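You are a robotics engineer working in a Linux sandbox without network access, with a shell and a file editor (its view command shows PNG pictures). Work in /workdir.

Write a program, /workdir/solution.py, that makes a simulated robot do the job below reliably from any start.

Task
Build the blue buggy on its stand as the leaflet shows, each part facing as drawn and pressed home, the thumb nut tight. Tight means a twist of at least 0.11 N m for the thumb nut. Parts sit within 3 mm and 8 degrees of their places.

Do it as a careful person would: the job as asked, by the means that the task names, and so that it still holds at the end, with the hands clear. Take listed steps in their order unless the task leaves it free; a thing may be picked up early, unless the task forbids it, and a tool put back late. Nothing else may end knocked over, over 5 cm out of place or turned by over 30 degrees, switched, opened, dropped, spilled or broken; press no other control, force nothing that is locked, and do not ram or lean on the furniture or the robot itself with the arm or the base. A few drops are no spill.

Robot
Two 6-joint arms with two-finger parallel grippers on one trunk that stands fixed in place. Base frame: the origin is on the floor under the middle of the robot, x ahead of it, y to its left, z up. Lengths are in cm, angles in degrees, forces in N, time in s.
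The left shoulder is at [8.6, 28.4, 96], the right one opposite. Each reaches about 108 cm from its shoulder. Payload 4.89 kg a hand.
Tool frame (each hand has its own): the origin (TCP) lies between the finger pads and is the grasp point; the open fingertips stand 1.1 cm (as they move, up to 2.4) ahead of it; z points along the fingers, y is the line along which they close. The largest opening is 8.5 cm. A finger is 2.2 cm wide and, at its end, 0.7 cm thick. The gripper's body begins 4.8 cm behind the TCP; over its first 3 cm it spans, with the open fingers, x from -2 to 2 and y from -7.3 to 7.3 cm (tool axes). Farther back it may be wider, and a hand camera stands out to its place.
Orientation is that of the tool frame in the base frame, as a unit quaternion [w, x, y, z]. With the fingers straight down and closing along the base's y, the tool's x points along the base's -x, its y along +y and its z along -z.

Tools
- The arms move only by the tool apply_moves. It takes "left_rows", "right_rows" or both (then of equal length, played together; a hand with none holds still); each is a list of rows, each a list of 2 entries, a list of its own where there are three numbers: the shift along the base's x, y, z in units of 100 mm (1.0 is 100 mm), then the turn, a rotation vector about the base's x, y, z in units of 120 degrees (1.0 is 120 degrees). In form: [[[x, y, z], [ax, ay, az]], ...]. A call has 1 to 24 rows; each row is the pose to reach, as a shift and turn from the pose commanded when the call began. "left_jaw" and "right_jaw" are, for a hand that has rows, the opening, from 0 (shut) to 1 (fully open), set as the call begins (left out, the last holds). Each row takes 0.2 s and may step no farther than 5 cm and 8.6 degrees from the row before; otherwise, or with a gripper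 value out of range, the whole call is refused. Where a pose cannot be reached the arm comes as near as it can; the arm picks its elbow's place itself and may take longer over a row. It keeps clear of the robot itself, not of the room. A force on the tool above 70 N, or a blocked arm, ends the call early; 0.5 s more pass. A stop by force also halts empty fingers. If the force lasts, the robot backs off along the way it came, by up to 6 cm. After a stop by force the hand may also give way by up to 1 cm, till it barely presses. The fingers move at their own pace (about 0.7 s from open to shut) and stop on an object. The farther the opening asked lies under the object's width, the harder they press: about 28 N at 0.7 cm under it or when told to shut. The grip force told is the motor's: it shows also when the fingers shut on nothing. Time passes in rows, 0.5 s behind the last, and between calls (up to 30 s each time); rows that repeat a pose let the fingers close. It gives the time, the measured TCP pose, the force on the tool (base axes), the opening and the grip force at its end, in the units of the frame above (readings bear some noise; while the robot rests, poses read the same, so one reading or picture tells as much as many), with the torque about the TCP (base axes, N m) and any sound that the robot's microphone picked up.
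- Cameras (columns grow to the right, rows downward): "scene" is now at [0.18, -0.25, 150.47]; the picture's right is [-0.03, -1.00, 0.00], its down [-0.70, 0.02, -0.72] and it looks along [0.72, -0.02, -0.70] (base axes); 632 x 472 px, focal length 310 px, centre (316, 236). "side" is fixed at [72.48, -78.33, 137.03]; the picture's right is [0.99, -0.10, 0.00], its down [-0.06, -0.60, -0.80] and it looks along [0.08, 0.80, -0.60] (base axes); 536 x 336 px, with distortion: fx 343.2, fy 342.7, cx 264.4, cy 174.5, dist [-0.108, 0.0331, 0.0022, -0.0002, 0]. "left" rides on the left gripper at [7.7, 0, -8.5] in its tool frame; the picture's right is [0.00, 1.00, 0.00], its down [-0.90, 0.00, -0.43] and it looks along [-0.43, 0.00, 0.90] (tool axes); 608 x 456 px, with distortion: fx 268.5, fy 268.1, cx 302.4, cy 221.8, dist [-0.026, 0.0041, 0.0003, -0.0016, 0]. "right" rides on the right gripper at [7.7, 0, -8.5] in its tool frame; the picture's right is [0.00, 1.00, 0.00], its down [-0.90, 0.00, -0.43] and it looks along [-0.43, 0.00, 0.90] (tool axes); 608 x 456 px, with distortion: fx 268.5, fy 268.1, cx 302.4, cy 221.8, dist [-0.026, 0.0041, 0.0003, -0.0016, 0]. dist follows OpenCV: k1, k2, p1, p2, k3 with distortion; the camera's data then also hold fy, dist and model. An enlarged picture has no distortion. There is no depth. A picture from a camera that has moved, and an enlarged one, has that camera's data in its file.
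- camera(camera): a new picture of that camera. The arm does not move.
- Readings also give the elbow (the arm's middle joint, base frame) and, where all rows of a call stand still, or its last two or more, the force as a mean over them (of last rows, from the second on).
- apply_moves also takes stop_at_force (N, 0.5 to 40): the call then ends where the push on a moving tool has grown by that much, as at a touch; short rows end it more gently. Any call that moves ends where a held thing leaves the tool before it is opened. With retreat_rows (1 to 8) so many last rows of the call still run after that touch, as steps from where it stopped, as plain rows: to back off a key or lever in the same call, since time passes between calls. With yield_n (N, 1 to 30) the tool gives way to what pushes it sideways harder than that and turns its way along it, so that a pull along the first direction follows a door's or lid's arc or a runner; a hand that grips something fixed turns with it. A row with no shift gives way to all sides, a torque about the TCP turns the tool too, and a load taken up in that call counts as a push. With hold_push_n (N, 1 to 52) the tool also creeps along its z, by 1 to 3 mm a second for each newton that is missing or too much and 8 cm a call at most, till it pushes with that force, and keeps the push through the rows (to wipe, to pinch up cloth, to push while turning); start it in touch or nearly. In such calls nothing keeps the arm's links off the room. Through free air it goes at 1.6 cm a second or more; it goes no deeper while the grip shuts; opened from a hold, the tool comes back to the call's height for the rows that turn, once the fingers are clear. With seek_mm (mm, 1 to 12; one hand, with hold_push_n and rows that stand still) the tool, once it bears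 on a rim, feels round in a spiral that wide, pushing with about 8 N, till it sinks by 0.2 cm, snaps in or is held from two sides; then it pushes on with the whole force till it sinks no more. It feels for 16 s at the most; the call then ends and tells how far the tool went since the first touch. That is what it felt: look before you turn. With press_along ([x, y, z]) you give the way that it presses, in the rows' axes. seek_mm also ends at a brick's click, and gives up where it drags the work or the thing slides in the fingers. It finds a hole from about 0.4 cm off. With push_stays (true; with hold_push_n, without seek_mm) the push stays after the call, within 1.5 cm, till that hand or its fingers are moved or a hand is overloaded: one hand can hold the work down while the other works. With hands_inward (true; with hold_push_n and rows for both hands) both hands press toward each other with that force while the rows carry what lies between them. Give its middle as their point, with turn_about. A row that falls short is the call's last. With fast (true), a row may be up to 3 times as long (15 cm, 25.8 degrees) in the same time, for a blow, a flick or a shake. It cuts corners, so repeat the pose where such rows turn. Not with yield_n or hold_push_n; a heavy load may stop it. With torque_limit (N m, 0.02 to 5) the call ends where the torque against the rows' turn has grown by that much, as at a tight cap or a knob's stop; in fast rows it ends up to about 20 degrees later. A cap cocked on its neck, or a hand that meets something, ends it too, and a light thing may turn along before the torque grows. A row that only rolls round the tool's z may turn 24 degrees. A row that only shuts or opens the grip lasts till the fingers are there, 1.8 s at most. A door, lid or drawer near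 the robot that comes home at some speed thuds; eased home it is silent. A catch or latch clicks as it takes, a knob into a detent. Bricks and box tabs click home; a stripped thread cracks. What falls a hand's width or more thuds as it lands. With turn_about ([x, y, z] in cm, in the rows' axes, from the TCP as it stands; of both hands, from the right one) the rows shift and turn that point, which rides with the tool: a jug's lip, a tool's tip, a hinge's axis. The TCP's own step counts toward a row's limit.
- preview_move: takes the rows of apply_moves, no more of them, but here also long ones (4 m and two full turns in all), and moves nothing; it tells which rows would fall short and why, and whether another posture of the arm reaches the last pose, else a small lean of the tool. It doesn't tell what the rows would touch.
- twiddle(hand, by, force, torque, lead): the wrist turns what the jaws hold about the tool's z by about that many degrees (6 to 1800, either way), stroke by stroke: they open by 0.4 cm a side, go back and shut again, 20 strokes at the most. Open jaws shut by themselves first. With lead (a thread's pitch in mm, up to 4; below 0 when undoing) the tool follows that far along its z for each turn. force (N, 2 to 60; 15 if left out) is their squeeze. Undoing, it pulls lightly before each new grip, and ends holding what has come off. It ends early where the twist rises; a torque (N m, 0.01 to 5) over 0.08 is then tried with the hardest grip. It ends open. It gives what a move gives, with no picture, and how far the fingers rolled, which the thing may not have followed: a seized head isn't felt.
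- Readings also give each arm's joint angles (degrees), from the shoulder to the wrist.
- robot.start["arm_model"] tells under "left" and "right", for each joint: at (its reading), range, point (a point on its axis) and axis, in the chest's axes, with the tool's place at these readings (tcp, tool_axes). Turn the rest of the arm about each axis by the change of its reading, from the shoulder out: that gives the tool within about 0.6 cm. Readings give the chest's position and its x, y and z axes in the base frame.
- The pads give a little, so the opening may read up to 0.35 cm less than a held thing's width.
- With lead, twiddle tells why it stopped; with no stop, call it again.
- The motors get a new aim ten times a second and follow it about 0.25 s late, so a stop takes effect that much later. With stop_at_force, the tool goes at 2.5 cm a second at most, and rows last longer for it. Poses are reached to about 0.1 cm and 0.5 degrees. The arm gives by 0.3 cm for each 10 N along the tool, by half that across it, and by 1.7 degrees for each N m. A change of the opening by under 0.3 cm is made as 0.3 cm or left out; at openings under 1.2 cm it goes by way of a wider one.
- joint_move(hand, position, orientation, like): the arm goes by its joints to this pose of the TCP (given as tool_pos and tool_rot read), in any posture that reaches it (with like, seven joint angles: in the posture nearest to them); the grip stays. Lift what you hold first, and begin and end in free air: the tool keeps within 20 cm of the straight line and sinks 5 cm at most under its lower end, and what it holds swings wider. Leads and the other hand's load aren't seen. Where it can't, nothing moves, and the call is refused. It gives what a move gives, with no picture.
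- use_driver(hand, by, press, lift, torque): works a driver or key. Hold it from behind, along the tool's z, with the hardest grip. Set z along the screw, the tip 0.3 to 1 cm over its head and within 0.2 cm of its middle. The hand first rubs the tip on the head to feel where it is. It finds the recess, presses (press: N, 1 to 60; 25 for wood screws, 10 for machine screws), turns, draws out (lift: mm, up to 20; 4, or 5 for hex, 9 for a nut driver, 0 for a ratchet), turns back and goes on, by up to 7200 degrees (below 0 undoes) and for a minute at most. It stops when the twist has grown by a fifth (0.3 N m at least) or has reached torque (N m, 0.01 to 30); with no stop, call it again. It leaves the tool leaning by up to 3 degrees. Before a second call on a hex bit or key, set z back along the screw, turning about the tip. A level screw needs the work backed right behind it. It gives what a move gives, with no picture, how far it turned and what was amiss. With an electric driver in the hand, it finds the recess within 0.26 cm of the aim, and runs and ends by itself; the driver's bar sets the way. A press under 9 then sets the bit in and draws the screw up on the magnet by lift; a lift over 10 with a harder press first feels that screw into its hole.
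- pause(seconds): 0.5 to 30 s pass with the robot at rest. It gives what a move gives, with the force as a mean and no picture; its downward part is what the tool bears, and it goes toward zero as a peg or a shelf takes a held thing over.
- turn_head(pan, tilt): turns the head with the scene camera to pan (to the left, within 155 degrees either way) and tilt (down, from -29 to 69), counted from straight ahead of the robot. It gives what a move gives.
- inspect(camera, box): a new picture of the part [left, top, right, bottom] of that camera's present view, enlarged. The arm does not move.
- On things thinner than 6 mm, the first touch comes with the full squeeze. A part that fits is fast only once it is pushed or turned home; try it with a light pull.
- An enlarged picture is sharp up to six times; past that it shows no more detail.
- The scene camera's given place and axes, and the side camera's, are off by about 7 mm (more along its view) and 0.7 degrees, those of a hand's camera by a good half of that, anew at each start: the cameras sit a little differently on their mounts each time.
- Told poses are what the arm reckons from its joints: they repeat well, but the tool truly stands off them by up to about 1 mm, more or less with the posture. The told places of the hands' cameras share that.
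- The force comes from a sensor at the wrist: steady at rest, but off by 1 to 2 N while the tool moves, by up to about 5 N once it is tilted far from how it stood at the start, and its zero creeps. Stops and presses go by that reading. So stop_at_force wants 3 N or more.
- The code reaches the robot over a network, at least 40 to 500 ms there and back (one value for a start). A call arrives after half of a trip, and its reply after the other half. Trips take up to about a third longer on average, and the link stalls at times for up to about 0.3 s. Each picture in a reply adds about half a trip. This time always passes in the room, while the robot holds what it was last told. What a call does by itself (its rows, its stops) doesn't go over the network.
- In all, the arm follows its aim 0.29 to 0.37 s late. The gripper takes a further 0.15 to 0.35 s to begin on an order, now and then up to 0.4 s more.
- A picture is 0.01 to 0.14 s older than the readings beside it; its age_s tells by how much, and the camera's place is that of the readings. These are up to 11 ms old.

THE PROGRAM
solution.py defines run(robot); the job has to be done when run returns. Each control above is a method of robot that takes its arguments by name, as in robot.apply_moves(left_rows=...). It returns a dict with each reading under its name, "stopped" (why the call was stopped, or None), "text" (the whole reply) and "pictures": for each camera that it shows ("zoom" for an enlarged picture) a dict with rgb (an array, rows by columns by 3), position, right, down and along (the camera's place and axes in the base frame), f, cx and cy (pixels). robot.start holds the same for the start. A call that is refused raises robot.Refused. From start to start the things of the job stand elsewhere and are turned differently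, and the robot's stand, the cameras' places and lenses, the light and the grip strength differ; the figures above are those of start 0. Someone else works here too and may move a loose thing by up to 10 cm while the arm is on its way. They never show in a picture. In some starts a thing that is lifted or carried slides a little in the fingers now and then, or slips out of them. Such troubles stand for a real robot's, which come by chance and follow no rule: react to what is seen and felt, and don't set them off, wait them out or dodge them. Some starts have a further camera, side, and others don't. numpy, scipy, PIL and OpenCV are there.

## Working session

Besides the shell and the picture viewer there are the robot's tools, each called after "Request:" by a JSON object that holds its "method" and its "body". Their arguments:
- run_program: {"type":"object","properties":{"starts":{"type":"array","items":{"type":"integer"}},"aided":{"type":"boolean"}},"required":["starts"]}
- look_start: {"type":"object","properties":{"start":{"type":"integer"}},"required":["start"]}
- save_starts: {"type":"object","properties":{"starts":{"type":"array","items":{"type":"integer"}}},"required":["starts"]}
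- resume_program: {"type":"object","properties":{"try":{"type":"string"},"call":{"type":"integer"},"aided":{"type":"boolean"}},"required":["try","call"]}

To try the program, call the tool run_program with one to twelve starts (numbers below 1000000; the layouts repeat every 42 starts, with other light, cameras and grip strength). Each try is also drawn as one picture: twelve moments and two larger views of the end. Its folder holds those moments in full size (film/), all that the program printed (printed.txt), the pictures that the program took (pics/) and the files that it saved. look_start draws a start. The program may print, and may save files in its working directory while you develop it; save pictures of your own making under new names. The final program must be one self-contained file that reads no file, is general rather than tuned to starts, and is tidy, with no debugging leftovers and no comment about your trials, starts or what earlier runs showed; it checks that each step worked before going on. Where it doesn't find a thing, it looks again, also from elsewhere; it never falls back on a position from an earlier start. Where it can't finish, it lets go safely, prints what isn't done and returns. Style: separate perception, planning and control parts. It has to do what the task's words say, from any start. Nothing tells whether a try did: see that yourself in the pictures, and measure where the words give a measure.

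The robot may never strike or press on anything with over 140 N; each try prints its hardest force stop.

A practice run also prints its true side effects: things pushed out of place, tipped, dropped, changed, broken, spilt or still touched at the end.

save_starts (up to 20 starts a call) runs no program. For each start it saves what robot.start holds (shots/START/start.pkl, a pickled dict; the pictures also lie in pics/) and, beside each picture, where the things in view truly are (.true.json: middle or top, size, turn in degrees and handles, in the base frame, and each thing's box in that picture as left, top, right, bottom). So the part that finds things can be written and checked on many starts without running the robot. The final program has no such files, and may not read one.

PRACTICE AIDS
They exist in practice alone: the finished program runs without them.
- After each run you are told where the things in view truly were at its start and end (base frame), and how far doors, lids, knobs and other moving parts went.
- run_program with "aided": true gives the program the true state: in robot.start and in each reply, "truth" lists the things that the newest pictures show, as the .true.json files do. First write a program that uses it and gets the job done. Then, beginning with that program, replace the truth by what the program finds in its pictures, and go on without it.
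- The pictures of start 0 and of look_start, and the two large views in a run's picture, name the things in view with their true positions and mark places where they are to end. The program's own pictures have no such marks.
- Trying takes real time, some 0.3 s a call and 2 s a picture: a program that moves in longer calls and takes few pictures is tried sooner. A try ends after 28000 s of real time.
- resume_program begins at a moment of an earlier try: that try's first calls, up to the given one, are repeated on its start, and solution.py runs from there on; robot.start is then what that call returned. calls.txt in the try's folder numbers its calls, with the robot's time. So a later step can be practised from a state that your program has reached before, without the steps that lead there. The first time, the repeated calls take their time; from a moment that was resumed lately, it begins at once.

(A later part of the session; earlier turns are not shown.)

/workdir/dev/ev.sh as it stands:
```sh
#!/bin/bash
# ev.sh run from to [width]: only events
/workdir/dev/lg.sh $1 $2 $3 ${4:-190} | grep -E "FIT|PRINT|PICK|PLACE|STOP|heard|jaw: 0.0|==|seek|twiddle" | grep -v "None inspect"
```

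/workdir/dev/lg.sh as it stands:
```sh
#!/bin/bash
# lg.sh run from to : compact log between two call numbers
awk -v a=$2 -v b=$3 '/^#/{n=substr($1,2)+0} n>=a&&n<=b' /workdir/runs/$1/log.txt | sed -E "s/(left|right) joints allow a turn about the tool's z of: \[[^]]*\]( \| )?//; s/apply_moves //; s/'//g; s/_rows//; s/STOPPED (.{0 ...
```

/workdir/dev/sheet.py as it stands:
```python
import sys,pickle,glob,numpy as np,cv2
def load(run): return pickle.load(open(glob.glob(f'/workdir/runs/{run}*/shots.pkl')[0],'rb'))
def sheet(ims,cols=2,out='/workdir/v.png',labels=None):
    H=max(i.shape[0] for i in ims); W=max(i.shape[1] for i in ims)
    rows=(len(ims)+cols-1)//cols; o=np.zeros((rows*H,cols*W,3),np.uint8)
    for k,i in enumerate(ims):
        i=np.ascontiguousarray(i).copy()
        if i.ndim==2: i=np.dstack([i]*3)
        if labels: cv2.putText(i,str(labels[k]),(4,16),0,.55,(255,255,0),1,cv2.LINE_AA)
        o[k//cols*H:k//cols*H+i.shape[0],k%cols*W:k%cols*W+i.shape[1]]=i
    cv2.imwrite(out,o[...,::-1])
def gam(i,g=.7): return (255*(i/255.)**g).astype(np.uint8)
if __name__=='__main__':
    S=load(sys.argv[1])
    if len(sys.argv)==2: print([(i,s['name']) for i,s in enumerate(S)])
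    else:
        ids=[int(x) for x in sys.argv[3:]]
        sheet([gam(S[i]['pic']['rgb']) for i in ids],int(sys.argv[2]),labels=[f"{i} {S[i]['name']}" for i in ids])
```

```bash
cd /workdir; dev/lg.sh 020_start16 500 530 200; cat dev/env.py; cat dev/show.py
```

```text
#500 1226.2 {left: 1, left_jaw: 0.62} -> [71.04, -4.89, 82.51] F[0.3, 1.3, 0.1] gap 5.27  
#501 1228.0 {left: 5} -> [71.06, -4.95, 85.89] F[0.5, 1.3, -0.7] gap 5.27  
#502 1229.7 {left: 3, left_jaw: 1.0} -> [73.54, -3.81, 91.96] F[-0.1, 0.8, -0.4] gap 8.48  
#503 None inspect {camera: left, box: [224, 169, 379, 285]}  
#504 1233.4 {left: 13, left_jaw: 1.0} -> [68.32, -0.64, 91.94] F[-1.2, 0.7, -1.2] gap 8.48  
#505 None inspect {camera: left, box: [224, 170, 379, 286]}  
   FIT track_chassis chassis [503, 505] e0.65 p0.75 n443 [78.33 -5.   80.53] up [0.01 0.   1.  ] [ 0.03  0.05 -0.02  0.22 -0.6  -0.42]
   FIT _check sensor [503, 505] e0.73 p0.51 n746 [69.37 -4.95 80.28] up [-0.01 -0.01  1.  ] [ 0.01 -0.14 -0.03 -0.45  0.54  0.37]
   FIT _check sensor [503, 505] e0.73 p0.51 n746 [69.37 -4.95 80.28] up [-0.01 -0.01  1.  ] [ 0.01  0.01 -0.04 -0.67  1.25  1.74]
   MISFIT distance sensor [-0.03  0.01  2.26] [ 0.01  0.01 -0.04 -0.66  1.26  1.75]
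===== install right lamp from call 505 real 2253
   PICK right lamp right cost 20.5 hold 0.2 w 1.73 open 3.2 tilt 11 at [ 0.04 -1.91  0.47]
#506 1238.4 {left: 14, left_jaw: 1.0} -> [51.97, 46.94, 105.93] F[-0.4, 0.5, -1.2] gap 8.48  
#507 1241.9 {right: 13, right_jaw: 0.38} -> [83.92, -16.15, 80.91] F[-0.7, -0.1, -0.1] gap 3.2  
#508 None inspect {camera: right, box: [249, 199, 350, 274]}  
   FIT pick lamp [508] e0.00 p0.00 n0 [ 84.1  -16.86  75.32] up [ 0.01 -0.98  0.19] [0. 0. 0. 0. 0. 0.]
PRINT right lamp: it isnt where it was
== locate right lamp
#509 1243.7 {right: 2} -> [83.87, -16.17, 85.91] F[-0.4, -0.3, 0.1] gap 3.24  
#510 1245.5 {right: 5, right_jaw: 1.0} -> [81.1, -13.79, 87.06] F[-0.7, -0.4, 0.3] gap 8.51  
#511 None inspect {camera: right, box: [248, 187, 349, 264]}  
#512 1249.2 {right: 12, right_jaw: 1.0} -> [81.85, -19.59, 87.07] F[-0.8, -0.6, 0.4] gap 8.51  
#513 1250.6 {right: 3} -> [81.91, -20.56, 87.03] F[-1.1, -0.5, 0.3] gap 8.51  
#514 None inspect {camera: right, box: [249, 188, 350, 264]}  
   FIT find_near lamp [511, 514] e0.73 p0.60 n677 [ 84.1  -16.89  75.31] up [-0.01 -0.98  0.19] [ 0.   -0.03 -0.01 -0.21  1.17  0.08]
   PICK right lamp right cost 20.5 hold 0.2 w 1.73 open 2.7 tilt 11 at [ 0.04 -1.91  0.47]
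#515 1256.2 {right: 12, right_jaw: 0.32} -> [83.23, -17.87, 85.11] F[-1.0, -0.1, -0.1] gap 2.72  
#516 1258.6 {right: 8} -> [84.02, -16.22, 83.88] F[-1.0, 0.0, -0.1] gap 2.72  
#517 1260.6 {right: 3, stop_at_force: 10} -> [84.05, -16.14, 80.96] F[-0.4, -0.4, 0.8] gap 2.72  
#518 None inspect {camera: right, box: [249, 199, 349, 274]}  
   FIT pick lamp [518] e0.00 p0.00 n0 [ 84.1  -16.89  75.31] up [-0.01 -0.98  0.19] [0. 0. 0. 0. 0. 0.]
PRINT right lamp: it isnt where it was
== locate right lamp
#519 1262.3 {right: 2} -> [84.06, -16.13, 85.86] F[-1.0, 0.1, 0.1] gap 2.72  
#520 1264.1 {right: 5, right_jaw: 1.0} -> [81.12, -13.83, 87.12] F[-1.1, 0.3, 0.2] gap 8.51  
#521 None inspect {camera: right, box: [249, 187, 350, 263]}  
#522 1267.8 {right: 12, right_jaw: 1.0} -> [81.85, -19.65, 87.08] F[-1.2, -0.5, -0.4] gap 8.51  
#523 1269.3 {right: 3} -> [81.95, -20.6, 87.05] F[-0.6, -0.8, -0.1] gap 8.51  
#524 None inspect {camera: right, box: [249, 188, 351, 264]}  
   FIT find_near lamp [521, 524] e0.78 p0.60 n658 [ 84.12 -16.91  75.28] up [ 0.01 -0.98  0.2 ] [ 0.02 -0.02 -0.03  0.38 -1.13  0.03]
   PICK right lamp right cost 20.3 hold 0.9 w 1.73 open 3.2 tilt 11 at [ 0.04 -2.09  0.54]
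#525 1274.9 {right: 12, right_jaw: 0.38} -> [83.18, -17.79, 85.16] F[-0.8, -0.2, 0.5] gap 3.28  
#526 1277.3 {right: 8} -> [83.86, -16.22, 84.06] F[-0.7, -0.1, 0.6] gap 3.28  
#527 1279.3 {right: 3, stop_at_force: 10} -> [83.9, -16.18, 81.06] F[-0.5, 0.3, -0.3] gap 3.28  
#528 None inspect {camera: right, box: [250, 198, 349, 272]}  
   FIT pick lamp [528] e0.00 p0.00 n0 [ 84.12 -16.91  75.28] up [ 0.01 -0.98  0.2 ] [0. 0. 0. 0. 0. 0.]
PRINT right lamp: it isnt where it was
== locate right lamp
#529 1281.9 {right: 3, right_jaw: 1.0} -> [83.88, -15.72, 87.66] F[-0.2, -0.6, -0.1] gap 8.51  
#530 None inspect {camera: right, box: [248, 186, 351, 262]}  
import sys,os,glob,json,time,pickle; sys.path.insert(0,'/workdir/dev')
from sheet import *
for _f in sorted(glob.glob('/workdir/src/*.py')): exec(compile(open(_f).read(),_f,'exec'))
np.set_printoptions(precision=2,suppress=True,linewidth=200)
def overlay(v,items,col=(0,255,0),im=None):
    if im is None: im=gam(v.rgb.astype(np.uint8)).copy()
    for i,(sh,T) in enumerate(items):
        _,pts,_,w=sh.contour(apply(inverse(T),v.eye),1500); pts=apply(T,pts)
        if len(pts)==0: continue
        for (a,b) in v.project(pts[v.shows(pts,items[:i]+items[i+1:])]): cv2.circle(im,(int(a*16+8),int(b*16+8)),8,col,-1,cv2.LINE_AA,4)
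    return im
KINDS={'motor':MOTOR,'clamp':CLAMP,'nut':NUT,'wheel':WHEEL,'controller':CONTROLLER,'shield':SHIELD,'pack':BATTERY,'receiver':RECEIVER,'sensor':SENSOR,'lamp':LAMP}
RUNS=['009_start0','010_start6','010_start9','010_start15','010_start22']
def dataset(run):
    """views, chassis pose, [(name, hand, pose, views)]"""
    S=load(run); ch,errs=pickle.load(open(f'/workdir/dev/cal_{run}.pkl','rb')); P=pickle.load(open('/workdir/dev/poses.pkl','rb')); cams={}
    for s in S:
        if s['hand'] not in cams: cams[s['hand']]=Camera(s['pic']); cams[s['hand']].error=errs[s['hand']]
        s['v']=View(s['pic'],cams[s['hand']],[(gripper_shape(8.5),pose(*s['tool']))] if 'tool' in s else [])
    for h in cams: learn_white([s['v'] for s in S if s['hand']==h and s['name'][:2] in('ch','C','L','R')])
    L=[s for s in S if s['hand']!='scene' and s['name'][:2] not in('ch','ca')]
    return S,ch,[(L[i]['name'].split('_')[0],L[i]['hand'],P[run,i//3],[s['v'] for s in L[i:i+3]]) for i in range(0,len(L),3)],{'left':P[run,'lcard'],'right':P[run,'rcard']}
from PIL import Image
def looks(run):
    """the looks of a dev run as Views (with .n, .rec), and the fits"""
    d=f'/workdir/runs/{run}'; L,F=pickle.load(open(d+'/looks.pkl','rb'))
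    files=sorted(glob.glob(d+'/pics/*_zoom.png'),key=lambda f:int(os.path.basename(f).split('_')[0]))[-len(L):]; out={}
    for rec,f in zip(L,files):
        j=json.load(open(f[:-4]+'.json')); pic=dict(rgb=np.array(Image.open(f).convert('RGB')),f=rec['focal'],cx=rec['centre'][0]+.5,cy=rec['centre'][1]+.5,position=rec['told'][:3,3],right=rec['told'][:3,0],down=rec['told'][:3,1],along=rec['told'][:3,2])
        cam=Camera(pic); st=rec['state']
        cam.error,cam.white=(st['head'][1:] if rec['side']=='scene' else st['hands'][rec['side']][:2])
        v=View(pic,cam,[(gripper_shape(round(rec['gap'],1)),rec['tool'])] if rec['side']!='scene' else []); v.n=rec['n']; v.rec=rec; v.file=f; out[v.n]=v
    return out,F
def world_of(st):
    w=World(); w.chassis.pose,w.stand.pose,w.level,w.edge,w.bare_places=(st[k] for k in('chassis','stand','level','edge','bare'))
    for s,c in w.cards.items(): c.pose=st['cards'][s]
    for p,v in zip(w.parts,st['parts']): p.pose,p.fitted,p.doubtful=v
    return w
SHAPES={'chassis':CHASSIS,**{k:v.shape for k,v in KINDS.items()}}
def planner_of(st):
    w=world_of(st); s=st['start']; chest=pose(s['chest position'],squared(s['chest axes']))
    return w,GraspPlanner(w,{k:Kinematics(s['arm_model'][k],chest) for k in SIDES})
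def state_at(run,n):
    d=f'/workdir/runs/{run}'; L,F=pickle.load(open(d+'/looks.pkl','rb'))
    return min((r for r in L if r['n']>=n),key=lambda r:r['n'])
"""show.py RUN cols n n n ... : pictures with the fits drawn ; negative n = no overlay"""
import sys; sys.path.insert(0,'/workdir/dev')
from env import *
V,F=looks(sys.argv[1]); ims=[]; lab=[]
for n in map(int,sys.argv[3:]):
    v=V[abs(n)]; items=[(SHAPES[s],T) for ns,s,l,T in F if n in ns and s in SHAPES]
    ims.append(overlay(v,items)); lab.append(str(n))
cols=int(sys.argv[2]); k=min(1,1400/cols/608); sheet([cv2.resize(i,None,fx=k,fy=k,interpolation=cv2.INTER_AREA) for i in ims],cols,labels=lab)
```

```bash
cd /workdir; python3 dev/show.py 020_start16 3 508 511 514 518 528 530; dev/lg.sh 020_start22 455 480 200
```

```text
#455 1195.9 {right: 12, right_jaw: 1.0} -> [83.87, -8.44, 92.09] F[0.1, 0.5, 0.0] gap 8.53  
#456 1197.4 {right: 3} -> [84.79, -9.17, 92.14] F[0.1, 0.2, 0.7] gap 8.53  
#457 None inspect {camera: right, box: [232, 166, 370, 270]}  
   FIT track_chassis chassis [454, 457] e0.70 p0.58 n398 [83.24 -5.09 80.51] up [0. 0. 1.] [-0.02  0.    0.02  0.05 -0.02  0.07]
   FIT _check receiver [454, 457] e0.74 p0.61 n519 [83.77 -5.07 80.32] up [ 0.01 -0.01  1.  ] [ 0.07 -0.02 -0.03 -0.43 -0.71  0.59]
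   FIT _check receiver [454, 457] e0.74 p0.61 n519 [83.77 -5.07 80.32] up [ 0.01 -0.    1.  ] [ 0.03  0.02 -0.05 -0.32 -0.8   0.48]
   MISFIT receiver [-0.05  0.04  0.99] [ 0.03  0.02 -0.05 -0.32 -0.8   0.48]
===== install distance sensor from call 457 real 2075
   PICK distance sensor left cost 28.2 hold 3.4 w 4.50 open 6.0 tilt 8 at [ 2.04  0.   -0.57]
#458 1203.7 {right: 12, right_jaw: 1.0} -> [58.04, -40.09, 103.44] F[-0.1, 0.5, 0.3] gap 8.53  
#459 1205.2 {right: 3} -> [52.08, -46.94, 106.0] F[-0.1, 1.3, 0.6] gap 8.53  
#460 1209.3 {left: 14, left_jaw: 0.71} -> [83.81, 9.03, 87.0] F[-0.3, 0.5, 0.8] gap 6.05  
#461 1210.7 {left: 2} -> [87.87, 4.28, 84.62] F[-1.3, 0.9, 1.0] gap 6.05  
#462 1213.2 {left: 4, stop_at_force: 10} -> [87.95, 4.22, 80.56] F[-0.6, 0.0, 1.1] gap 6.05  
#463 None inspect {camera: left, box: [240, 189, 379, 293]}  
   FIT pick sensor [463] e0.00 p0.00 n0 [87.92  4.12 74.6 ] up [1. 0. 0.] [0. 0. 0. 0. 0. 0.]
PRINT distance sensor: it isnt where it was
== locate distance sensor
#464 1215.5 {left: 2} -> [87.93, 4.24, 85.54] F[-0.5, 0.3, 0.7] gap 6.05  
#465 1219.0 {left: 13, left_jaw: 1.0} -> [83.77, 3.05, 86.35] F[0.1, 0.3, 0.9] gap 8.53  
#466 None inspect {camera: left, box: [251, 177, 362, 261]}  
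#467 1223.2 {left: 13, left_jaw: 1.0} -> [86.83, 8.2, 86.33] F[-0.7, 0.2, 0.6] gap 8.53  
#468 None inspect {camera: left, box: [252, 177, 363, 261]}  
   FIT find_near sensor [466, 468] e0.76 p0.84 n779 [87.94  4.13 74.61] up [ 1.    0.   -0.01] [0.01 0.   0.01 0.46 0.19 0.08]
   PICK distance sensor left cost 28.2 hold 3.4 w 4.50 open 6.0 tilt 7 at [ 2.04  0.   -0.57]
#469 1230.1 {left: 12, left_jaw: 0.71} -> [87.37, 6.26, 85.99] F[0.0, 0.5, 0.3] gap 6.05  
#470 1233.5 {left: 12} -> [87.98, 4.27, 85.63] F[-0.2, 0.4, 1.1] gap 6.05  
#471 1236.4 {left: 5, stop_at_force: 10} -> [87.92, 4.28, 80.57] F[-0.6, 0.1, 1.0] gap 6.05  
#472 None inspect {camera: left, box: [240, 188, 378, 292]}  
   FIT pick sensor [472] e0.00 p0.00 n0 [87.94  4.13 74.61] up [ 1.    0.   -0.01] [0. 0. 0. 0. 0. 0.]
PRINT distance sensor: it isnt where it was
== locate distance sensor
#473 1238.7 {left: 2} -> [87.89, 4.32, 85.51] F[-0.6, 0.6, 0.8] gap 6.05  
#474 1242.0 {left: 12, left_jaw: 1.0} -> [83.8, 3.08, 86.36] F[0.0, 0.6, 0.8] gap 8.53  
#475 None inspect {camera: left, box: [251, 177, 362, 260]}  
#476 1246.2 {left: 13, left_jaw: 1.0} -> [86.85, 8.25, 86.31] F[-0.7, 0.0, 0.9] gap 8.53  
#477 None inspect {camera: left, box: [251, 176, 363, 260]}  
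   FIT find_near sensor [475, 477] e0.79 p0.84 n784 [87.94  4.13 74.61] up [ 1.  0. -0.] [ 0.    0.01  0.   -0.36 -0.07 -0.13]
   PICK distance sensor left cost 28.2 hold 3.4 w 4.50 open 6.0 tilt 7 at [ 2.04  0.   -0.57]
#478 1252.8 {left: 12, left_jaw: 0.71} -> [87.44, 6.2, 86.0] F[-0.7, 0.4, 0.8] gap 6.05  
#479 1256.1 {left: 12} -> [87.89, 4.22, 85.67] F[-0.6, 0.6, 0.7] gap 6.05  
#480 1259.1 {left: 5, stop_at_force: 10} -> [87.92, 4.26, 80.54] F[-0.6, 1.2, 1.2] gap 6.05  
```

View /workdir/v.png

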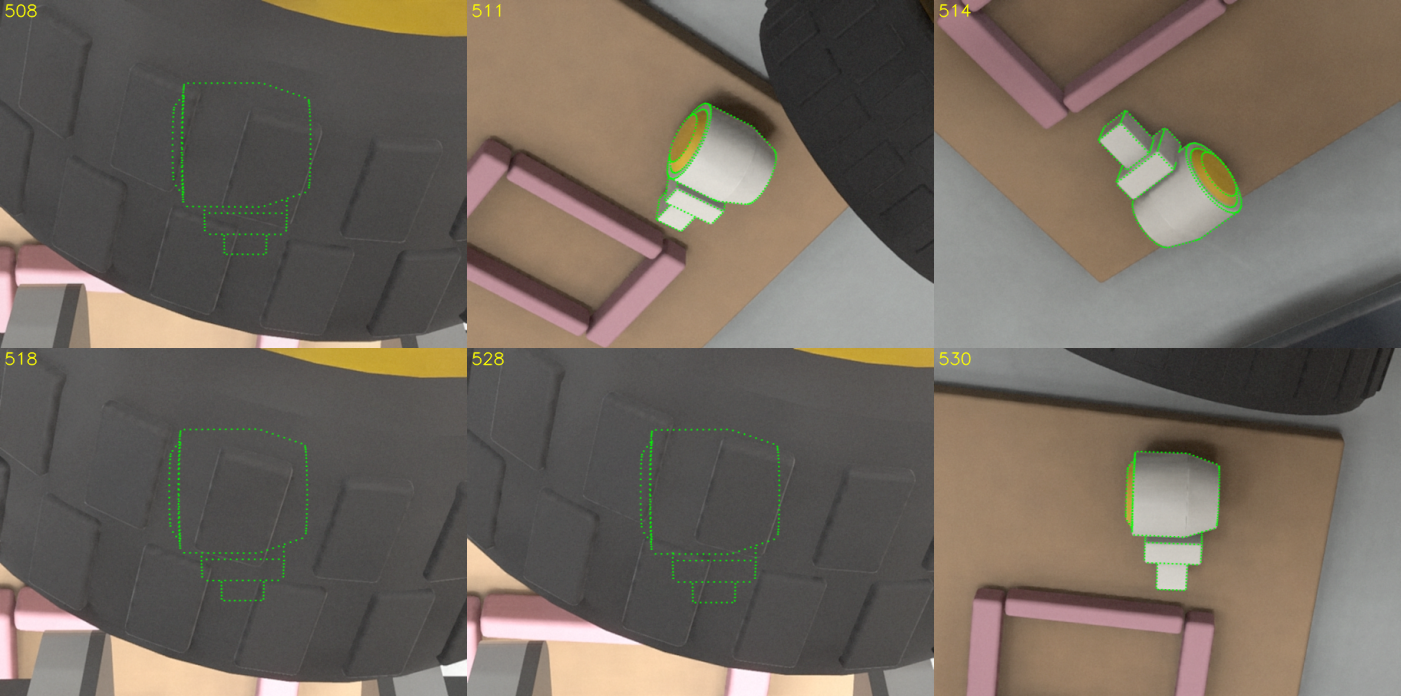

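```bash
cd /workdir; cat src/32_grasps.py
```

```text
SWEEP = 0.3
CLEARANCE = 3.5
MOST_TILT = 68
REGRASP_COST = 10
NUDGE = 2.5
ROOM_COSTS = np.array([np.inf, 6, 2.5, 0.7, 0, 0])


@dataclass
class Holds:
    """Ways to hold a part: the tool's poses in the part's frame, their widths and their costs."""
    poses: np.ndarray
    widths: np.ndarray
    costs: np.ndarray

    def __getitem__(self, index):
        return Holds(self.poses[index], self.widths[index], self.costs[index])


def under_pad(points, offsets):
    """How far each (x, z) point lies within the pad, for each (x, z) place of the pad's tip."""
    across, along = np.moveaxis(points[None] - offsets[:, None], -1, 0)
    return np.minimum(PAD_HALF_WIDTH - abs(across), -along)


def pinch_holds(shape, pinch):
    """The holds by one pair of faces, from all round, that bite well and touch nothing else."""
    spans, normal = np.array(pinch.spans, float), np.eye(3)[pinch.axis]
    centre, width = spans.mean(1), np.ptp(spans[pinch.axis])
    face = np.unique(grid(*[np.linspace(*span, 9) for span in spans]) * (1 - normal), axis=0)
    face -= centre * (1 - normal)
    body = np.r_[shape.skin_points[:600], shape.outline] - centre
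    proud = body[abs(body @ normal) > width / 2 + 0.04]
    offsets = grid(np.arange(-3, 4) * 0.3, np.arange(-0.5, 1.3, 0.2))
    for heading in np.arange(0, 360, pinch.step):
        along = turn(normal, heading) @ np.roll(normal, 1)
        plane = np.array([np.cross(normal, along), along])
        cover = under_pad(face @ plane.T, offsets)
        touch = np.clip(cover, 0, 0.2) + 1e-9
        bite, off_centre = cover.max(1), norm(touch @ face / touch.sum(1)[:, None])
        costs = pinch.cost + 6 * np.fmax(0.75 - bite, 0) + 1.5 * off_centre + 0.5 * abs(offsets[:, 0])
        tools = offsets - [0, fingertip(width)]
        fine = (bite > 0.25) & (tools[:, 1] - (body @ along).min() < 4.4) & \
            ~np.any(under_pad(proud @ plane.T, offsets) > -0.12, axis=1)
        for s in BOTH:
            rot = np.c_[s * plane[0], s * normal, along]
            yield pose(centre + tools[fine] @ plane, rot), np.full(fine.sum(), width), costs[fine]


@lru_cache(None)
def holds_of(kind):
    found = [holds for pinch in kind.pinches for holds in pinch_holds(kind.shape, pinch)]
    return Holds(*map(np.concatenate, zip(*found)))


def tilt(tools):
    return angle(tools[..., :3, 2], -Z)


def way_out(tools):
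    """The most upright direction in which the pads slide off what they hold."""
    closing = tools[..., :3, 1]
    return unit(Z - closing * closing[..., 2:])


def leaning(tools):
    """The cost of a tool's tilt, and of closing the fingers along a slope."""
    tilts, slopes = tilt(tools), abs(90 - angle(tools[..., :3, 1], Z))
    return np.where(tilts < MOST_TILT, (tilts / 45) ** 4 + (slopes / 30) ** 2, np.inf)


def crowding(room, tools, widths):
    """The cost of too little room round the open fingers and the hand."""
    costs = np.zeros(len(tools))
    for width in np.unique(widths):
        these = np.flatnonzero(widths == width)
        fingers, hand = gripper_points(width, SWEEP)
        kept = room(tools[these], fingers)
        free = these[kept > 0]
        kept[kept > 0] = np.minimum(kept[kept > 0], np.fmax(room(tools[free], hand) - 1, 0))
        costs[these] = ROOM_COSTS[kept]
    return costs


def rest_pose(shape, up):
    """The shape's pose on the floor z = 0, with its middle over the origin."""
    rot = shortest_turn(up, Z)
    return pose(np.r_[-(rot @ shape.middle)[:2], -(shape.outline @ rot[2]).min()], rot)


def yard(shape):
    """Points just over the floor on which a shape and the fingers round it stand."""
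    reach = np.array([0, 0.3, 0.6, 1]) * (shape.radius + 1.5)
    return (reach[:, None, None] * (turn(Z, np.arange(0, 360, 20)) @ X)).reshape(-1, 3) + 0.4 * Z


def least_over_twins(kind, where, holds, cost_of):
    """For each hold, its least cost over the twins of a part's pose, and that twin."""
    twins = kind.twins(where)
    costs = np.array([cost_of(twin @ holds.poses, holds.widths) for twin in twins])
    return costs.min(0), twins[costs.argmin(0)]


def on_bare_table(tools, widths):
    """The cost of tool poses over a floor z = 0 with nothing else about."""
    def room(poses, points):
        lowest = (poses[:, 2, :3].astype('f') @ points.T.astype('f')).min(1, initial=np.inf)
        return np.searchsorted(Relief.MARGINS, lowest + poses[:, 2, 3])

    costs = leaning(tools)
    able = np.isfinite(costs)
    costs[able] += crowding(room, tools[able], widths[able])
    return costs


def rest_costs(kind, holds):
    """For each of a part's rests and each hold, the cost of standing the hand there."""
    return np.array([least_over_twins(kind, rest_pose(kind.shape, up), holds, on_bare_table)[0]
                     for up in kind.rests])


@lru_cache(None)
def usual_rest_costs(kind):
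    return rest_costs(kind, holds_of(kind))


@dataclass
class Pick:
    """How to take a part: with which hand, by which hold, and from which twin of its pose."""
    cost: float
    side: str
    hold: Holds
    twin: np.ndarray
    opening: float = 0.0


class GraspPlanner:
    """Chooses holds that bring a part to its slot, by way of rests on the table if need be."""

    def __init__(self, world, arms):
        self.world, self.arms = world, arms
        self.failures = []

    def stance(self, side, relief, tools, widths):
        """The cost of standing an arm with its fingers round a part at each tool pose."""
        arm, costs = self.arms[side], leaning(tools)
        able = np.flatnonzero(np.isfinite(costs))
        joints = arm.solve(tools[able])
        lifted = arm.solve(shifted(tools[able], CLEARANCE * Z))
        costs[able] += (arm.strain(joints) + arm.strain(lifted)) * 0.7
        able, joints = able[np.isfinite(costs[able])], joints[np.isfinite(costs[able])]
        costs[able[~relief.admits(arm, joints)]] = np.inf
        costs[able] += crowding(relief.room, tools[able], widths[able])
        for share in (0.33, 0.67, 1):
            sloping = np.flatnonzero(np.isfinite(costs) & (abs(tools[:, 2, 1]) > 0.08))
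            above = shifted(tools[sloping], share * CLEARANCE * way_out(tools[sloping]))
            costs[sloping] += crowding(relief.room, above, widths[sloping]) / 2
        for failed in self.failures:
            alike = (tools[:, :3, :3] * failed[:3, :3]).sum((1, 2)) > 2.93
            costs += 4 * (alike & (norm(tools[:, :3, 3] - failed[:3, 3]) < 2))
        return costs

    def fitting(self, side, relief, part, holds):
        """For each hold, the cost of putting the part in with it, and the twin of the goal.

        Beyond the stance, it counts that the tool pushes upright and the camera looks from above.
        """
        def cost_of(tools, widths):
            low_sight = np.fmax(angle(tools[:, :3, :3] @ TOWARD_CAMERA, Z) - 55, 0)
            return self.stance(side, relief, tools, widths) + 1.5 * (tilt(tools) / 30) ** 2 + \
                2 * (low_sight / 20) ** 2

        costs, goals = least_over_twins(part.kind, self.world.goal(part), holds, cost_of)
        if part.slot.sideways and side != part.slot.side:
            costs[:] = np.inf
        if part.slot.pitch:
            aside = norm(np.cross(holds.poses[:, :3, 3], holds.poses[:, :3, 2]))
            costs += np.where((tilt(holds.poses) < 5) & (aside < 0.25), tilt(holds.poses), np.inf)
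        return costs + holds.costs, goals

    def onward(self, relief, part):
        """The cost still to come after either hand takes a part by each hold, and from each rest."""
        holds, resting = holds_of(part.kind), usual_rest_costs(part.kind)
        held = fitting = np.array([self.fitting(side, relief, part, holds)[0] for side in self.arms])
        for _ in range(3):
            lying = (resting + holds.costs + held.min(0)).min(1) + \
                REGRASP_COST * (1 + part.regrasps / 2)
            held = np.minimum(fitting, (resting + lying[:, None]).min(0))
        return dict(zip(self.arms, held + holds.costs)), lying

    def pick(self, part):
        """The best way to take a part from where it lies, or None."""
        relief, holds, picks = Relief(self.world, part), holds_of(part.kind), []
        for side, ahead in self.onward(relief, part)[0].items():
            useful = np.flatnonzero(np.isfinite(ahead))
            if len(useful):
                costs, twins = least_over_twins(part.kind, part.pose, holds[useful],
                                                partial(self.stance, side, relief))
                costs += ahead[useful] + 0.1 * max(-SIDES[side] * part.middle[1], 0)
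                best = costs.argmin()
                picks.append(Pick(costs[best], side, holds[useful[best]], twins[best]))
        pick = min(picks, key=lambda p: p.cost, default=None)
        if pick is None or np.isinf(pick.cost):
            return None
        tool, width = pick.twin @ pick.hold.poses, pick.hold.widths
        way_down = shifted(tool, np.linspace(0, CLEARANCE, 4)[:, None] * way_out(tool))
        sweeps = [sweep for sweep in (0.5, 0.75) if width + 2 * sweep <= FULL_OPENING and
                  relief.room(way_down, np.concatenate(gripper_points(width, sweep))).min() >= 2]
        pick.opening = width + 2 * max(sweeps, default=SWEEP)
        return pick

    def way_clear(self, part, tool, width):
        """The least level shift after which a gripped part rises clear of all that is near."""
        if part.middle[2] > self.world.chassis.pose[2, 3]:
            return np.zeros(3)
        relief, body = Relief(self.world, part), apply(part.pose, part.shape.skin_points[:300])
        ways = turn(Z, np.arange(0, 360, 20)) @ X
        for distance in np.arange(0, 3.1, 0.5):
            free = relief.room(pose(distance * ways + 1.8 * Z), body) >= 2
            for share in (0.5, 1):
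                low = shifted(tool, share * distance * ways + 0.3 * Z)
                free &= relief.room(low, all_gripper_points(width)) >= 1
            if free.any():
                return distance * ways[free][np.argmax(ways[free] @ ways[free].sum(0))]
        return np.zeros(3)

    def regrip(self, part):
        """A hand, a tool pose and an opening that stand the fingers round a part in its slot."""
        relief, holds = Relief(self.world, part), holds_of(part.kind)
        side, costs, goals = min(((side, *self.fitting(side, relief, part, holds))
                                  for side in self.arms), key=lambda plan: plan[1].min())
        best = costs.argmin()
        tool = part.kind.nearest_twin(part.pose, goals[best]) @ holds.poses[best]
        return side, tool, holds.widths[best] + 1.2

    def place(self, side, part, grip, gap):
        """Where a held part should go: its pose there, and whether that's its slot; or None."""
        relief = Relief(self.world, part)
        hold = Holds(inverse(grip)[None], np.array([round(gap, 1)]), np.zeros(1))
        (cost,), (goal,) = self.fitting(side, relief, part, hold)
        cost = np.inf if part.unread else cost
        ahead, lying = self.onward(relief, part)
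        by_rest = rest_costs(part.kind, hold)[:, 0] + lying
        for rest in np.argsort(by_rest):
            if by_rest[rest] < cost - 3:
                where = self._resting_place(side, relief, part, hold, rest, ahead)
                if where is not None:
                    return where, False
        return (goal, True) if np.isfinite(cost) else None

    def _resting_place(self, side, relief, part, hold, rest, ahead):
        """A free place and a heading at which the part can be laid down and taken up anew."""
        kind, holds, spots = part.kind, holds_of(part.kind), self.world.resting_places()
        flat, brink = rest_pose(kind.shape, kind.rests[rest]), self.world.edge + kind.shape.radius
        spots = spots[(relief.room(pose(spots), yard(kind.shape)) >= 3) & (spots[:, 0] > brink + 1.5)]
        if not len(spots):
            return None
        spots = np.random.default_rng(len(self.failures)).permutation(spots)[:150]
        stands = pose(spots[:, None], turn(Z, np.arange(0, 360, 15))).reshape(-1, 4, 4)

        def cost_at(places, hand, by):
            twin = least_over_twins(kind, flat, by, on_bare_table)[1][0]
            return twin, self.stance(hand, relief, places @ twin @ by.poses[0],
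                                     by.widths.repeat(len(places)))

        laid, costs = cost_at(stands, side, hold)
        costs += 4 * np.exp((brink - stands[:, 0, 3]) / 3) + \
            0.03 * abs(stands[:, 1, 3] - self.world.chassis.pose[1, 3])
        short, retakes = np.argsort(costs)[:900], []
        for taker, rest_of_way in ahead.items():
            ranked = np.argsort(usual_rest_costs(kind)[rest] + rest_of_way)[:100]
            unlike = np.unique(holds.poses[ranked, :3, :3].round(2), True, axis=0)[1]
            retakes += [cost_at(stands[short], taker, holds[[k]])[1] + rest_of_way[k]
                        for k in ranked[np.sort(unlike)[:6]]]
        costs = costs[short] + np.min(retakes, axis=0)
        return stands[short[costs.argmin()]] @ laid if np.isfinite(costs.min()) else None

    def nudge(self, part):
        """A hand, a tool pose and a stroke of its shut fingers that push a part into the open."""
        relief, with_part = Relief(self.world, part), Relief(self.world)
        body = apply(part.pose, part.shape.skin_points[:300])
        foot = np.r_[part.middle[:2], body[:, 2].min()]
        body[:, 2] = np.fmax(body[:, 2], foot[2] + 0.5)
        rots = outlook(*grid(np.arange(0, 360, 90), (-20, 0, 20)).T)
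        offsets = grid([-2.1], np.arange(-3, 4) * 0.4, (0.3, 0.6, 0.9))
        shut, plans = np.zeros(len(offsets) * len(rots)), []
        for frame, side in itertools.product(turn(Z, np.arange(0, 360, 20)), self.arms):
            way, stroke = frame @ X, frame @ X * (NUDGE + 1)
            tips = foot + offsets @ frame.T + way * ((body - foot) @ way).min()
            tools = pose(tips[:, None], frame @ rots).reshape(-1, 4, 4) @ pose(-fingertip(0) * Z)
            costs = self.stance(side, with_part, tools, shut) + \
                3 * abs(offsets[:, 1:]).sum(1).repeat(len(rots))
            for share in (0.33, 0.67, 1):
                costs += self.stance(side, relief, shifted(tools, share * stroke), shut) / 3
            sunk = relief.sunk(body + np.linspace(0, NUDGE, 7)[:, None, None] * way, 2)
            drop = foot[2] - self.world.floor_under(foot + (NUDGE + 1) * way)
            costs += 300 * (sunk.max() - sunk[0]) + 12 * np.clip(drop, 0, 1) + \
                20 * relief.sunk(foot + NUDGE * way + yard(part.shape)) + \
                10 * sum(way @ blocked > 0.8 for blocked in part.blocked_ways)
            plans.append((costs.min(), side, tools[costs.argmin()], stroke))
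        cost, *plan = min(plans, key=lambda p: p[0])
        return plan if np.isfinite(cost) else None

    def touch(self, part, point, way, sides):
        """A hand and a tool pose that set the shut fingertips on a part, or None.

        They meet it on the line that runs along the way through one of its points.
        """
        skin = apply(part.pose, part.shape.skin_points - point) - part.pose[:3, 3]
        reach = 0.9 if way[2] < -0.5 else 0.4
        target = apply(part.pose, point) + way * (skin[norm(np.cross(skin, way)) < reach] @ way).min()
        if way[2] < -0.5:
            rots = np.concatenate([turn(Y, -lean) @ outlook(np.arange(0, 360, 15), 0) for lean in (0, 8)])
            tips = np.array([0, 0, fingertip(0)])
        else:
            rots = np.concatenate([turn(Y, -lean) @ outlook(swing(Z, X, way), np.arange(20, 41, 5))
                                   for lean in (0, 10, 20)])
            tips = np.array([0.08 - PAD_HALF_WIDTH, 0, fingertip(0) - 0.1])
        tools, relief = pose(target - rots @ tips, rots), Relief(self.world, part)
        costs = np.array([self.stance(side, relief, tools, np.zeros(len(tools))) for side in sides])
        side, best = np.unravel_index(np.argmin(costs + tilt(tools) / 10), costs.shape)
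        return (sides[side], tools[best]) if np.isfinite(costs[side, best]) else None
```

```bash
cd /workdir; dev/ev.sh 020_start22 530 770 170 | cut -c1-170 | head -120
```

```text
   FIT find_near sensor [530, 532] e0.77 p0.84 n777 [87.93  4.12 74.6 ] up [ 1.    0.   -0.01] [ 0.01  0.01 -0.   -0.02 -0.04  0.01]
   PICK distance sensor left cost 28.2 hold 3.4 w 4.50 open 6.0 tilt 7 at [ 2.04  0.   -0.57]
   FIT pick sensor [536] e0.00 p0.00 n0 [87.93  4.12 74.6 ] up [ 1.    0.   -0.01] [0. 0. 0. 0. 0. 0.]
PRINT distance sensor: it isnt where it was
PRINT GAVE UP the distance sensor couldnt be put on
===== install right lamp from call 536 real 2311
   PICK right lamp right cost 10.2 hold 0.8 w 1.73 open 3.2 tilt 56 at [ 0.04 -1.66  1.17]
   FIT pick lamp [541] e0.79 p0.48 n154 [ 71.32 -16.77  74.79] up [ 0.   -1.   -0.06] [-0.01  0.01  0.   -0.05 -0.2   0.04]
#544 1416.0 {right: 1, right_jaw: 0.0} -> [69.61, -16.02, 76.31] F[-1.1, 4.1, -1.6] gap 1.73  
   FIT find_in_hand lamp [546] e0.80 p0.13 n105 [ 71.25 -16.87  78.29] up [ 0.   -1.   -0.06] [-0.02 -0.03 -0.02 -0.03  0.01  0.05]
   PLACE slot=True [74.66 -8.9  80.89] up [-0.  0.  1.] tilt 38
   FIT find_in_hand lamp [551] e0.86 p0.44 n105 [74.59 -9.01 82.16] up [ 0. -0.  1.] [ 0.    0.    0.   -0.   -0.03  0.05]
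   FIT find_in_hand lamp [552] e0.86 p0.40 n105 [74.59 -9.01 82.16] up [ 0. -0.  1.] [ 0.   -0.    0.   -0.   -0.02  0.06]
   FIT _line_up chassis [552] e0.80 p0.80 n52 [83.18 -5.09 80.49] up [ 0. -0.  1.] [-0.07  0.    0.   -0.   -0.    0.01]
#554 1433.0 {right: 10, stop_at_force: 4} -> [74.7, -10.59, 82.77] F[0.2, 0.5, 2.9] gap 1.73 STOPPED stopped in row 7 (right hand): force
PRINT right lamp left 0.71
#555 1435.4 {right: 8, stop_at_force: 8} -> [74.73, -10.62, 82.57] F[1.4, -0.2, 3.5] gap 1.73 STOPPED stopped in row 8 (right hand): force
PRINT right lamp left after push 0.51
#556 1440.1 {stop_at_force: 12, right: 24} -> [74.76, -10.6, 82.09] F[0.2, 0.8, 4.6] gap 1.73 STOPPED stopped in row 19 (right hand): force
PRINT right lamp force 12 True left 0.03
   FIT track_chassis chassis [561, 564] e0.78 p0.75 n285 [83.26 -5.09 80.52] up [ 0. -0.  1.] [ 0.01  0.01  0.03 -0.08 -0.07  0.41]
   FIT _check lamp [561, 564] e0.81 p0.64 n405 [74.73 -8.97 80.3 ] up [0.01 0.01 1.  ] [ 0.   -0.06 -0.01  0.31 -0.37  0.54]
   FIT _check lamp [561, 564] e0.81 p0.64 n405 [74.73 -8.97 80.3 ] up [0.01 0.01 1.  ] [-0.   -0.03 -0.    0.54 -0.26  0.06]
   MISFIT right lamp [-0.    0.02  0.6 ] [-0.   -0.03 -0.    0.54 -0.26  0.06]
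===== install left lamp from call 564 real 2383
   PICK left lamp None
#567 1469.1 {left: 15, left_jaw: 0.0} -> [96.53, 23.68, 80.64] F[0.4, 0.8, 0.8] gap 0.0  
PRINT left lamp: the fingers cant get at it
== locate left lamp
   FIT find_near lamp [573, 575] e0.76 p0.51 n547 [97.08 18.22 74.55] up [-0.   -0.98  0.19] [-0.16  0.57 -0.03  0.02  0.33  0.36]
   PICK left lamp None
#576 1491.6 {left: 10, left_jaw: 0.0} -> [96.37, 14.75, 80.57] F[0.0, 1.0, 0.4] gap 0.0  
#578 1497.5 {left: 14, stop_at_force: 4} -> [96.79, 16.97, 77.06] F[0.2, 0.9, 0.9] gap 0.0 STOPPED stopped in row 11 (left hand): force
PRINT left lamp: the fingers cant get at it
== locate left lamp
   FIT find_near lamp [583, 585] e0.74 p0.45 n549 [97.42 19.47 74.56] up [-0.01 -0.98  0.19] [ 0.04  0.03  0.01  0.1  -0.22 -8.11]
   PICK left lamp None
#586 1512.7 {left: 10, left_jaw: 0.0} -> [97.17, 23.11, 80.55] F[-0.2, 0.1, 1.2] gap 0.0  
PRINT left lamp: the fingers cant get at it
== locate left lamp
   FIT find_near lamp [592, 594] e0.75 p0.46 n550 [97.35 18.09 74.58] up [-0.   -0.98  0.19] [ 0.34  1.01  0.01  0.08  0.11 -0.42]
   PICK left lamp None
#595 1534.2 {left: 12, left_jaw: 0.0} -> [96.69, 21.63, 80.61] F[0.0, 1.1, 0.5] gap 0.0  
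PRINT left lamp: the fingers cant get at it
== locate left lamp
   FIT find_near lamp [601, 603] e0.78 p0.55 n536 [97.09 16.7  74.55] up [-0.   -0.98  0.19] [ -1.14   1.3   -0.03   0.03   0.14 -53.41]
   PICK left lamp left cost 20.1 hold 1.8 w 1.73 open 2.3 tilt 49 at [ 0.04 -1.55  0.88]
   FIT pick lamp [606] e0.83 p0.43 n229 [97.16 16.79 74.59] up [ 0.   -0.98  0.19] [ 0.07  0.1   0.04  0.25 -0.    0.22]
#609 1562.1 {left: 1, left_jaw: 0.0} -> [96.15, 16.27, 76.42] F[0.0, -0.2, 0.8] gap 1.73  
   FIT find_in_hand lamp [611] e0.78 p0.06 n176 [97.17 16.8  78.04] up [ 0.   -0.98  0.19] [-0.03  0.03  0.    0.08  0.05  0.19]
   PLACE slot=True [74.66 -1.3  80.89] up [-0.  0.  1.] tilt 30
   FIT find_in_hand lamp [617] e0.78 p0.01 n176 [74.64 -1.29 82.14] up [-0. -0.  1.] [ 0.01  0.01 -0.02  0.07 -0.19 -0.  ]
   FIT find_in_hand lamp [618] e0.76 p0.02 n176 [74.65 -1.28 82.14] up [ 0. -0.  1.] [ 0.    0.01 -0.01  0.07 -0.05  0.02]
   FIT _line_up chassis [618] e0.75 p0.48 n91 [83.32 -5.13 80.42] up [ 0. -0.  1.] [ 0.06 -0.03 -0.06 -0.02 -0.04  0.03]
#620 1584.4 {left: 10, stop_at_force: 4} -> [74.74, -2.95, 82.45] F[0.2, 0.8, 1.7] gap 1.73 STOPPED stopped in row 7 (left hand): force
PRINT left lamp left 0.73
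#621 1586.5 {left: 8, stop_at_force: 8} -> [74.72, -2.97, 82.31] F[0.1, 0.6, 1.5] gap 1.73 STOPPED stopped in row 6 (left hand): force
PRINT left lamp left after push 0.59
#622 1590.1 {stop_at_force: 12, left: 24} -> [74.74, -3.0, 81.96] F[-0.2, 0.6, -1.5] gap 1.73 STOPPED stopped in row 14 (left hand): force
PRINT left lamp force 12 True left 0.24
#623 1594.9 {stop_at_force: 12, left: 24} -> [74.75, -3.01, 81.78] F[0.7, 0.9, 2.2] gap 1.73 STOPPED stopped in row 20 (left hand): force
PRINT left lamp force 12 True left 0.06
   FIT track_chassis chassis [628, 631] e0.79 p0.79 n262 [83.34 -5.14 80.44] up [0. 0. 1.] [ 0.1  -0.04 -0.05  0.08 -0.25  0.37]
   FIT _check lamp [628, 631] e0.76 p0.51 n434 [74.76 -1.4  80.21] up [0.01 0.01 1.  ] [-0.06  0.03 -0.05  0.32 -0.08  0.8 ]
   FIT _check lamp [628, 631] e0.76 p0.52 n434 [74.76 -1.4  80.21] up [0.01 0.01 1.  ] [-0.01 -0.01  0.02  0.56 -0.21  0.22]
   MISFIT left lamp [0.02 0.   0.64] [-0.01 -0.01  0.02  0.56 -0.22  0.22]
   FIT track_chassis chassis [633, 635] e0.68 p0.49 n240 [83.32 -5.16 80.47] up [0. 0. 1.] [ 0.07 -0.06 -0.02  0.2  -0.01  0.23]
   FIT _check wheel [633, 635] e0.69 p0.75 n543 [ 88.42 -11.32  79.71] up [0.39 0.   0.92] [ 0.14  0.03 -0.01  0.04 -1.69  0.46]
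   FIT _check wheel [633, 635] e0.69 p0.76 n539 [ 88.42 -11.32  79.71] up [0.38 0.   0.92] [ 0.06  0.05  0.02 -0.18 -1.48  0.05]
   MISFIT right wheel [-0.05  0.06  0.17] [ 0.06  0.05  0.02 -0.16 -0.    0.06]
   FIT track_chassis chassis [637, 639] e0.69 p0.56 n323 [83.31 -5.14 80.47] up [ 0. -0.  1.] [ 0.06 -0.05 -0.02 -0.21 -0.04  0.29]
   FIT _check wheel [637, 639] e0.64 p0.82 n690 [88.24  1.1  79.66] up [ 0.36 -0.   -0.93] [-0.17 -0.06 -0.    0.07 -1.74  0.86]
   FIT _check wheel [637, 639] e0.64 p0.82 n690 [88.24  1.1  79.66] up [ 0.37 -0.   -0.93] [-0.05 -0.02 -0.04  0.33 -1.59  0.95]
   MISFIT left wheel [-0.02  0.06  1.  ] [-0.05 -0.02 -0.04  0.31  0.    0.95]
   FIT track_chassis chassis [641, 644] e0.70 p0.69 n602 [83.31 -5.15 80.46] up [ 0. -0.  1.] [ 0.06 -0.06 -0.03 -0.01 -0.14  0.33]
   FIT _check shield [641, 644] e0.73 p0.65 n782 [79.6  -5.18 80.88] up [ 0.01 -0.    1.  ] [ 0.1  -0.01 -0.08 -0.16 -1.14  0.01]
   FIT _check shield [641, 644] e0.73 p0.65 n782 [79.6  -5.18 80.88] up [ 0.01 -0.    1.  ] [-0.   -0.   -0.01 -0.2  -0.4   0.05]
   MISFIT driver shield [-0.01  0.    0.44] [-0.   -0.   -0.01 -0.2  -0.39  0.05]
   FIT track_chassis chassis [646, 649] e0.67 p0.51 n353 [83.32 -5.15 80.49] up [-0. -0.  1.] [ 0.06 -0.06  0.   -0.05  0.15  0.32]
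   FIT _check pack [646, 649] e0.77 p0.77 n432 [91.6  -5.11 80.04] up [-0.01 -0.    1.  ] [-0.   -0.03  0.01 -0.02 -0.52  0.08]
   FIT _check pack [646, 649] e0.77 p0.77 n432 [91.6  -5.11 80.04] up [-0.01 -0.    1.  ] [-0.02  0.01  0.01 -0.19  0.53 -0.18]
   MISFIT battery pack [0.01 0.02 0.59] [-0.02  0.01  0.01 -0.19  0.53 -0.18]
   FIT track_chassis chassis [651, 654] e0.69 p0.48 n447 [83.33 -5.16 80.45] up [0. 0. 1.] [ 0.08 -0.07 -0.04  0.03 -0.27  0.38]
   FIT _check receiver [651, 654] e0.80 p0.62 n552 [83.83 -5.14 80.32] up [-0.01  0.    1.  ] [ 0.07 -0.07  0.    0.34  1.25  0.26]
   FIT _check receiver [651, 654] e0.80 p0.62 n552 [83.83 -5.14 80.32] up [-0.01  0.    1.  ] [0.01 0.02 0.01 0.06 0.71 0.44]
   MISFIT receiver [0.01 0.02 0.82] [0.01 0.02 0.01 0.06 0.69 0.44]
   FIT track_chassis chassis [656, 659] e0.74 p0.44 n40 [83.32 -5.18 80.4 ] up [ 0. -0.  1.] [ 0.06 -0.09 -0.09 -0.04 -0.05 -0.21]
   FIT _check sensor [656, 659] e0.72 p0.77 n790 [87.97  4.15 74.6 ] up [ 1.  0. -0.] [ 0.04  0.03 -0.   -0.04 -0.04  0.04]
   FIT _check sensor [656, 659] e0.00 p0.00 n0 [74.36 -5.15 80.27] up [ 0. -0.  1.] [0. 0. 0. 0. 0. 0.]
===== install distance sensor from call 659 real 2613
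== locate distance sensor
   FIT find_near sensor [661, 664] e0.65 p0.73 n791 [87.96  4.14 74.57] up [1.   0.02 0.02] [-0.    0.   -0.02 -1.28  0.78  0.15]
   PICK distance sensor None
#665 1668.8 {left: 12, left_jaw: 0.0} -> [83.8, 4.77, 85.01] F[-0.7, 1.0, 1.0] gap 0.0  
PRINT distance sensor: the fingers cant get at it
== locate distance sensor
   FIT find_near sensor [676, 678] e0.75 p0.86 n794 [90.45  3.76 74.64] up [1. 0. 0.] [ -0.07  -0.4    0.07   0.88  -0.86 -13.87]
   PICK distance sensor None
#680 1703.0 {left: 13, left_jaw: 0.0} -> [88.36, 7.71, 86.64] F[-0.9, 1.3, 1.1] gap 0.0  
PRINT distance sensor: the fingers cant get at it
== locate distance sensor
   FIT find_near sensor [692, 694] e0.77 p0.89 n708 [92.69  3.16 74.64] up [ 1.    0.01 -0.  ] [ -0.3   -0.58   0.     0.12   0.13 -12.45]
   PICK distance sensor None
#695 1739.8 {left: 12, left_jaw: 0.0} -> [87.35, 4.3, 86.43] F[-1.0, 0.7, 1.1] gap 0.0  
PRINT distance sensor: the fingers cant get at it
== locate distance sensor
   FIT find_near sensor [706, 708] e0.81 p0.88 n752 [94.72  2.98 74.64] up [ 1.  0. -0.] [-0.34 -0.18 -0.01 -0.02 -0.15 -2.54]
   PICK distance sensor None
PRINT distance sensor: the fingers cant get at it
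== locate distance sensor
   FIT find_near sensor [710, 712] e0.81 p0.88 n739 [94.71  2.99 74.63] up [ 1.  0. -0.] [-0.02  0.02 -0.01 -0.04 -0.03  0.05]
   PICK distance sensor None
#714 1787.2 {right: 12, right_jaw: 0.0} -> [89.91, -28.03, 99.84] F[0.0, 1.7, 0.0] gap 0.0  
PRINT distance sensor: the fingers cant get at it
== locate distance sensor
   FIT find_near sensor [724, 726] e0.82 p0.87 n779 [93.35  4.38 74.65] up [ 1.  0. -0.] [ 0.01 -0.75  0.03 -0.02  0.13 19.31]
   PICK distance sensor None
#728 1826.4 {left: 15, left_jaw: 0.0} -> [87.15, 6.56, 87.56] F[-0.9, 0.5, 1.4] gap 0.0  
#732 1837.4 {left: 14, stop_at_force: 4} -> [91.83, 4.46, 77.13] F[-0.7, 0.7, 0.5] gap 0.0 STOPPED stopped in row 14 (left hand): force
PRINT distance sensor: the fingers cant get at it
```

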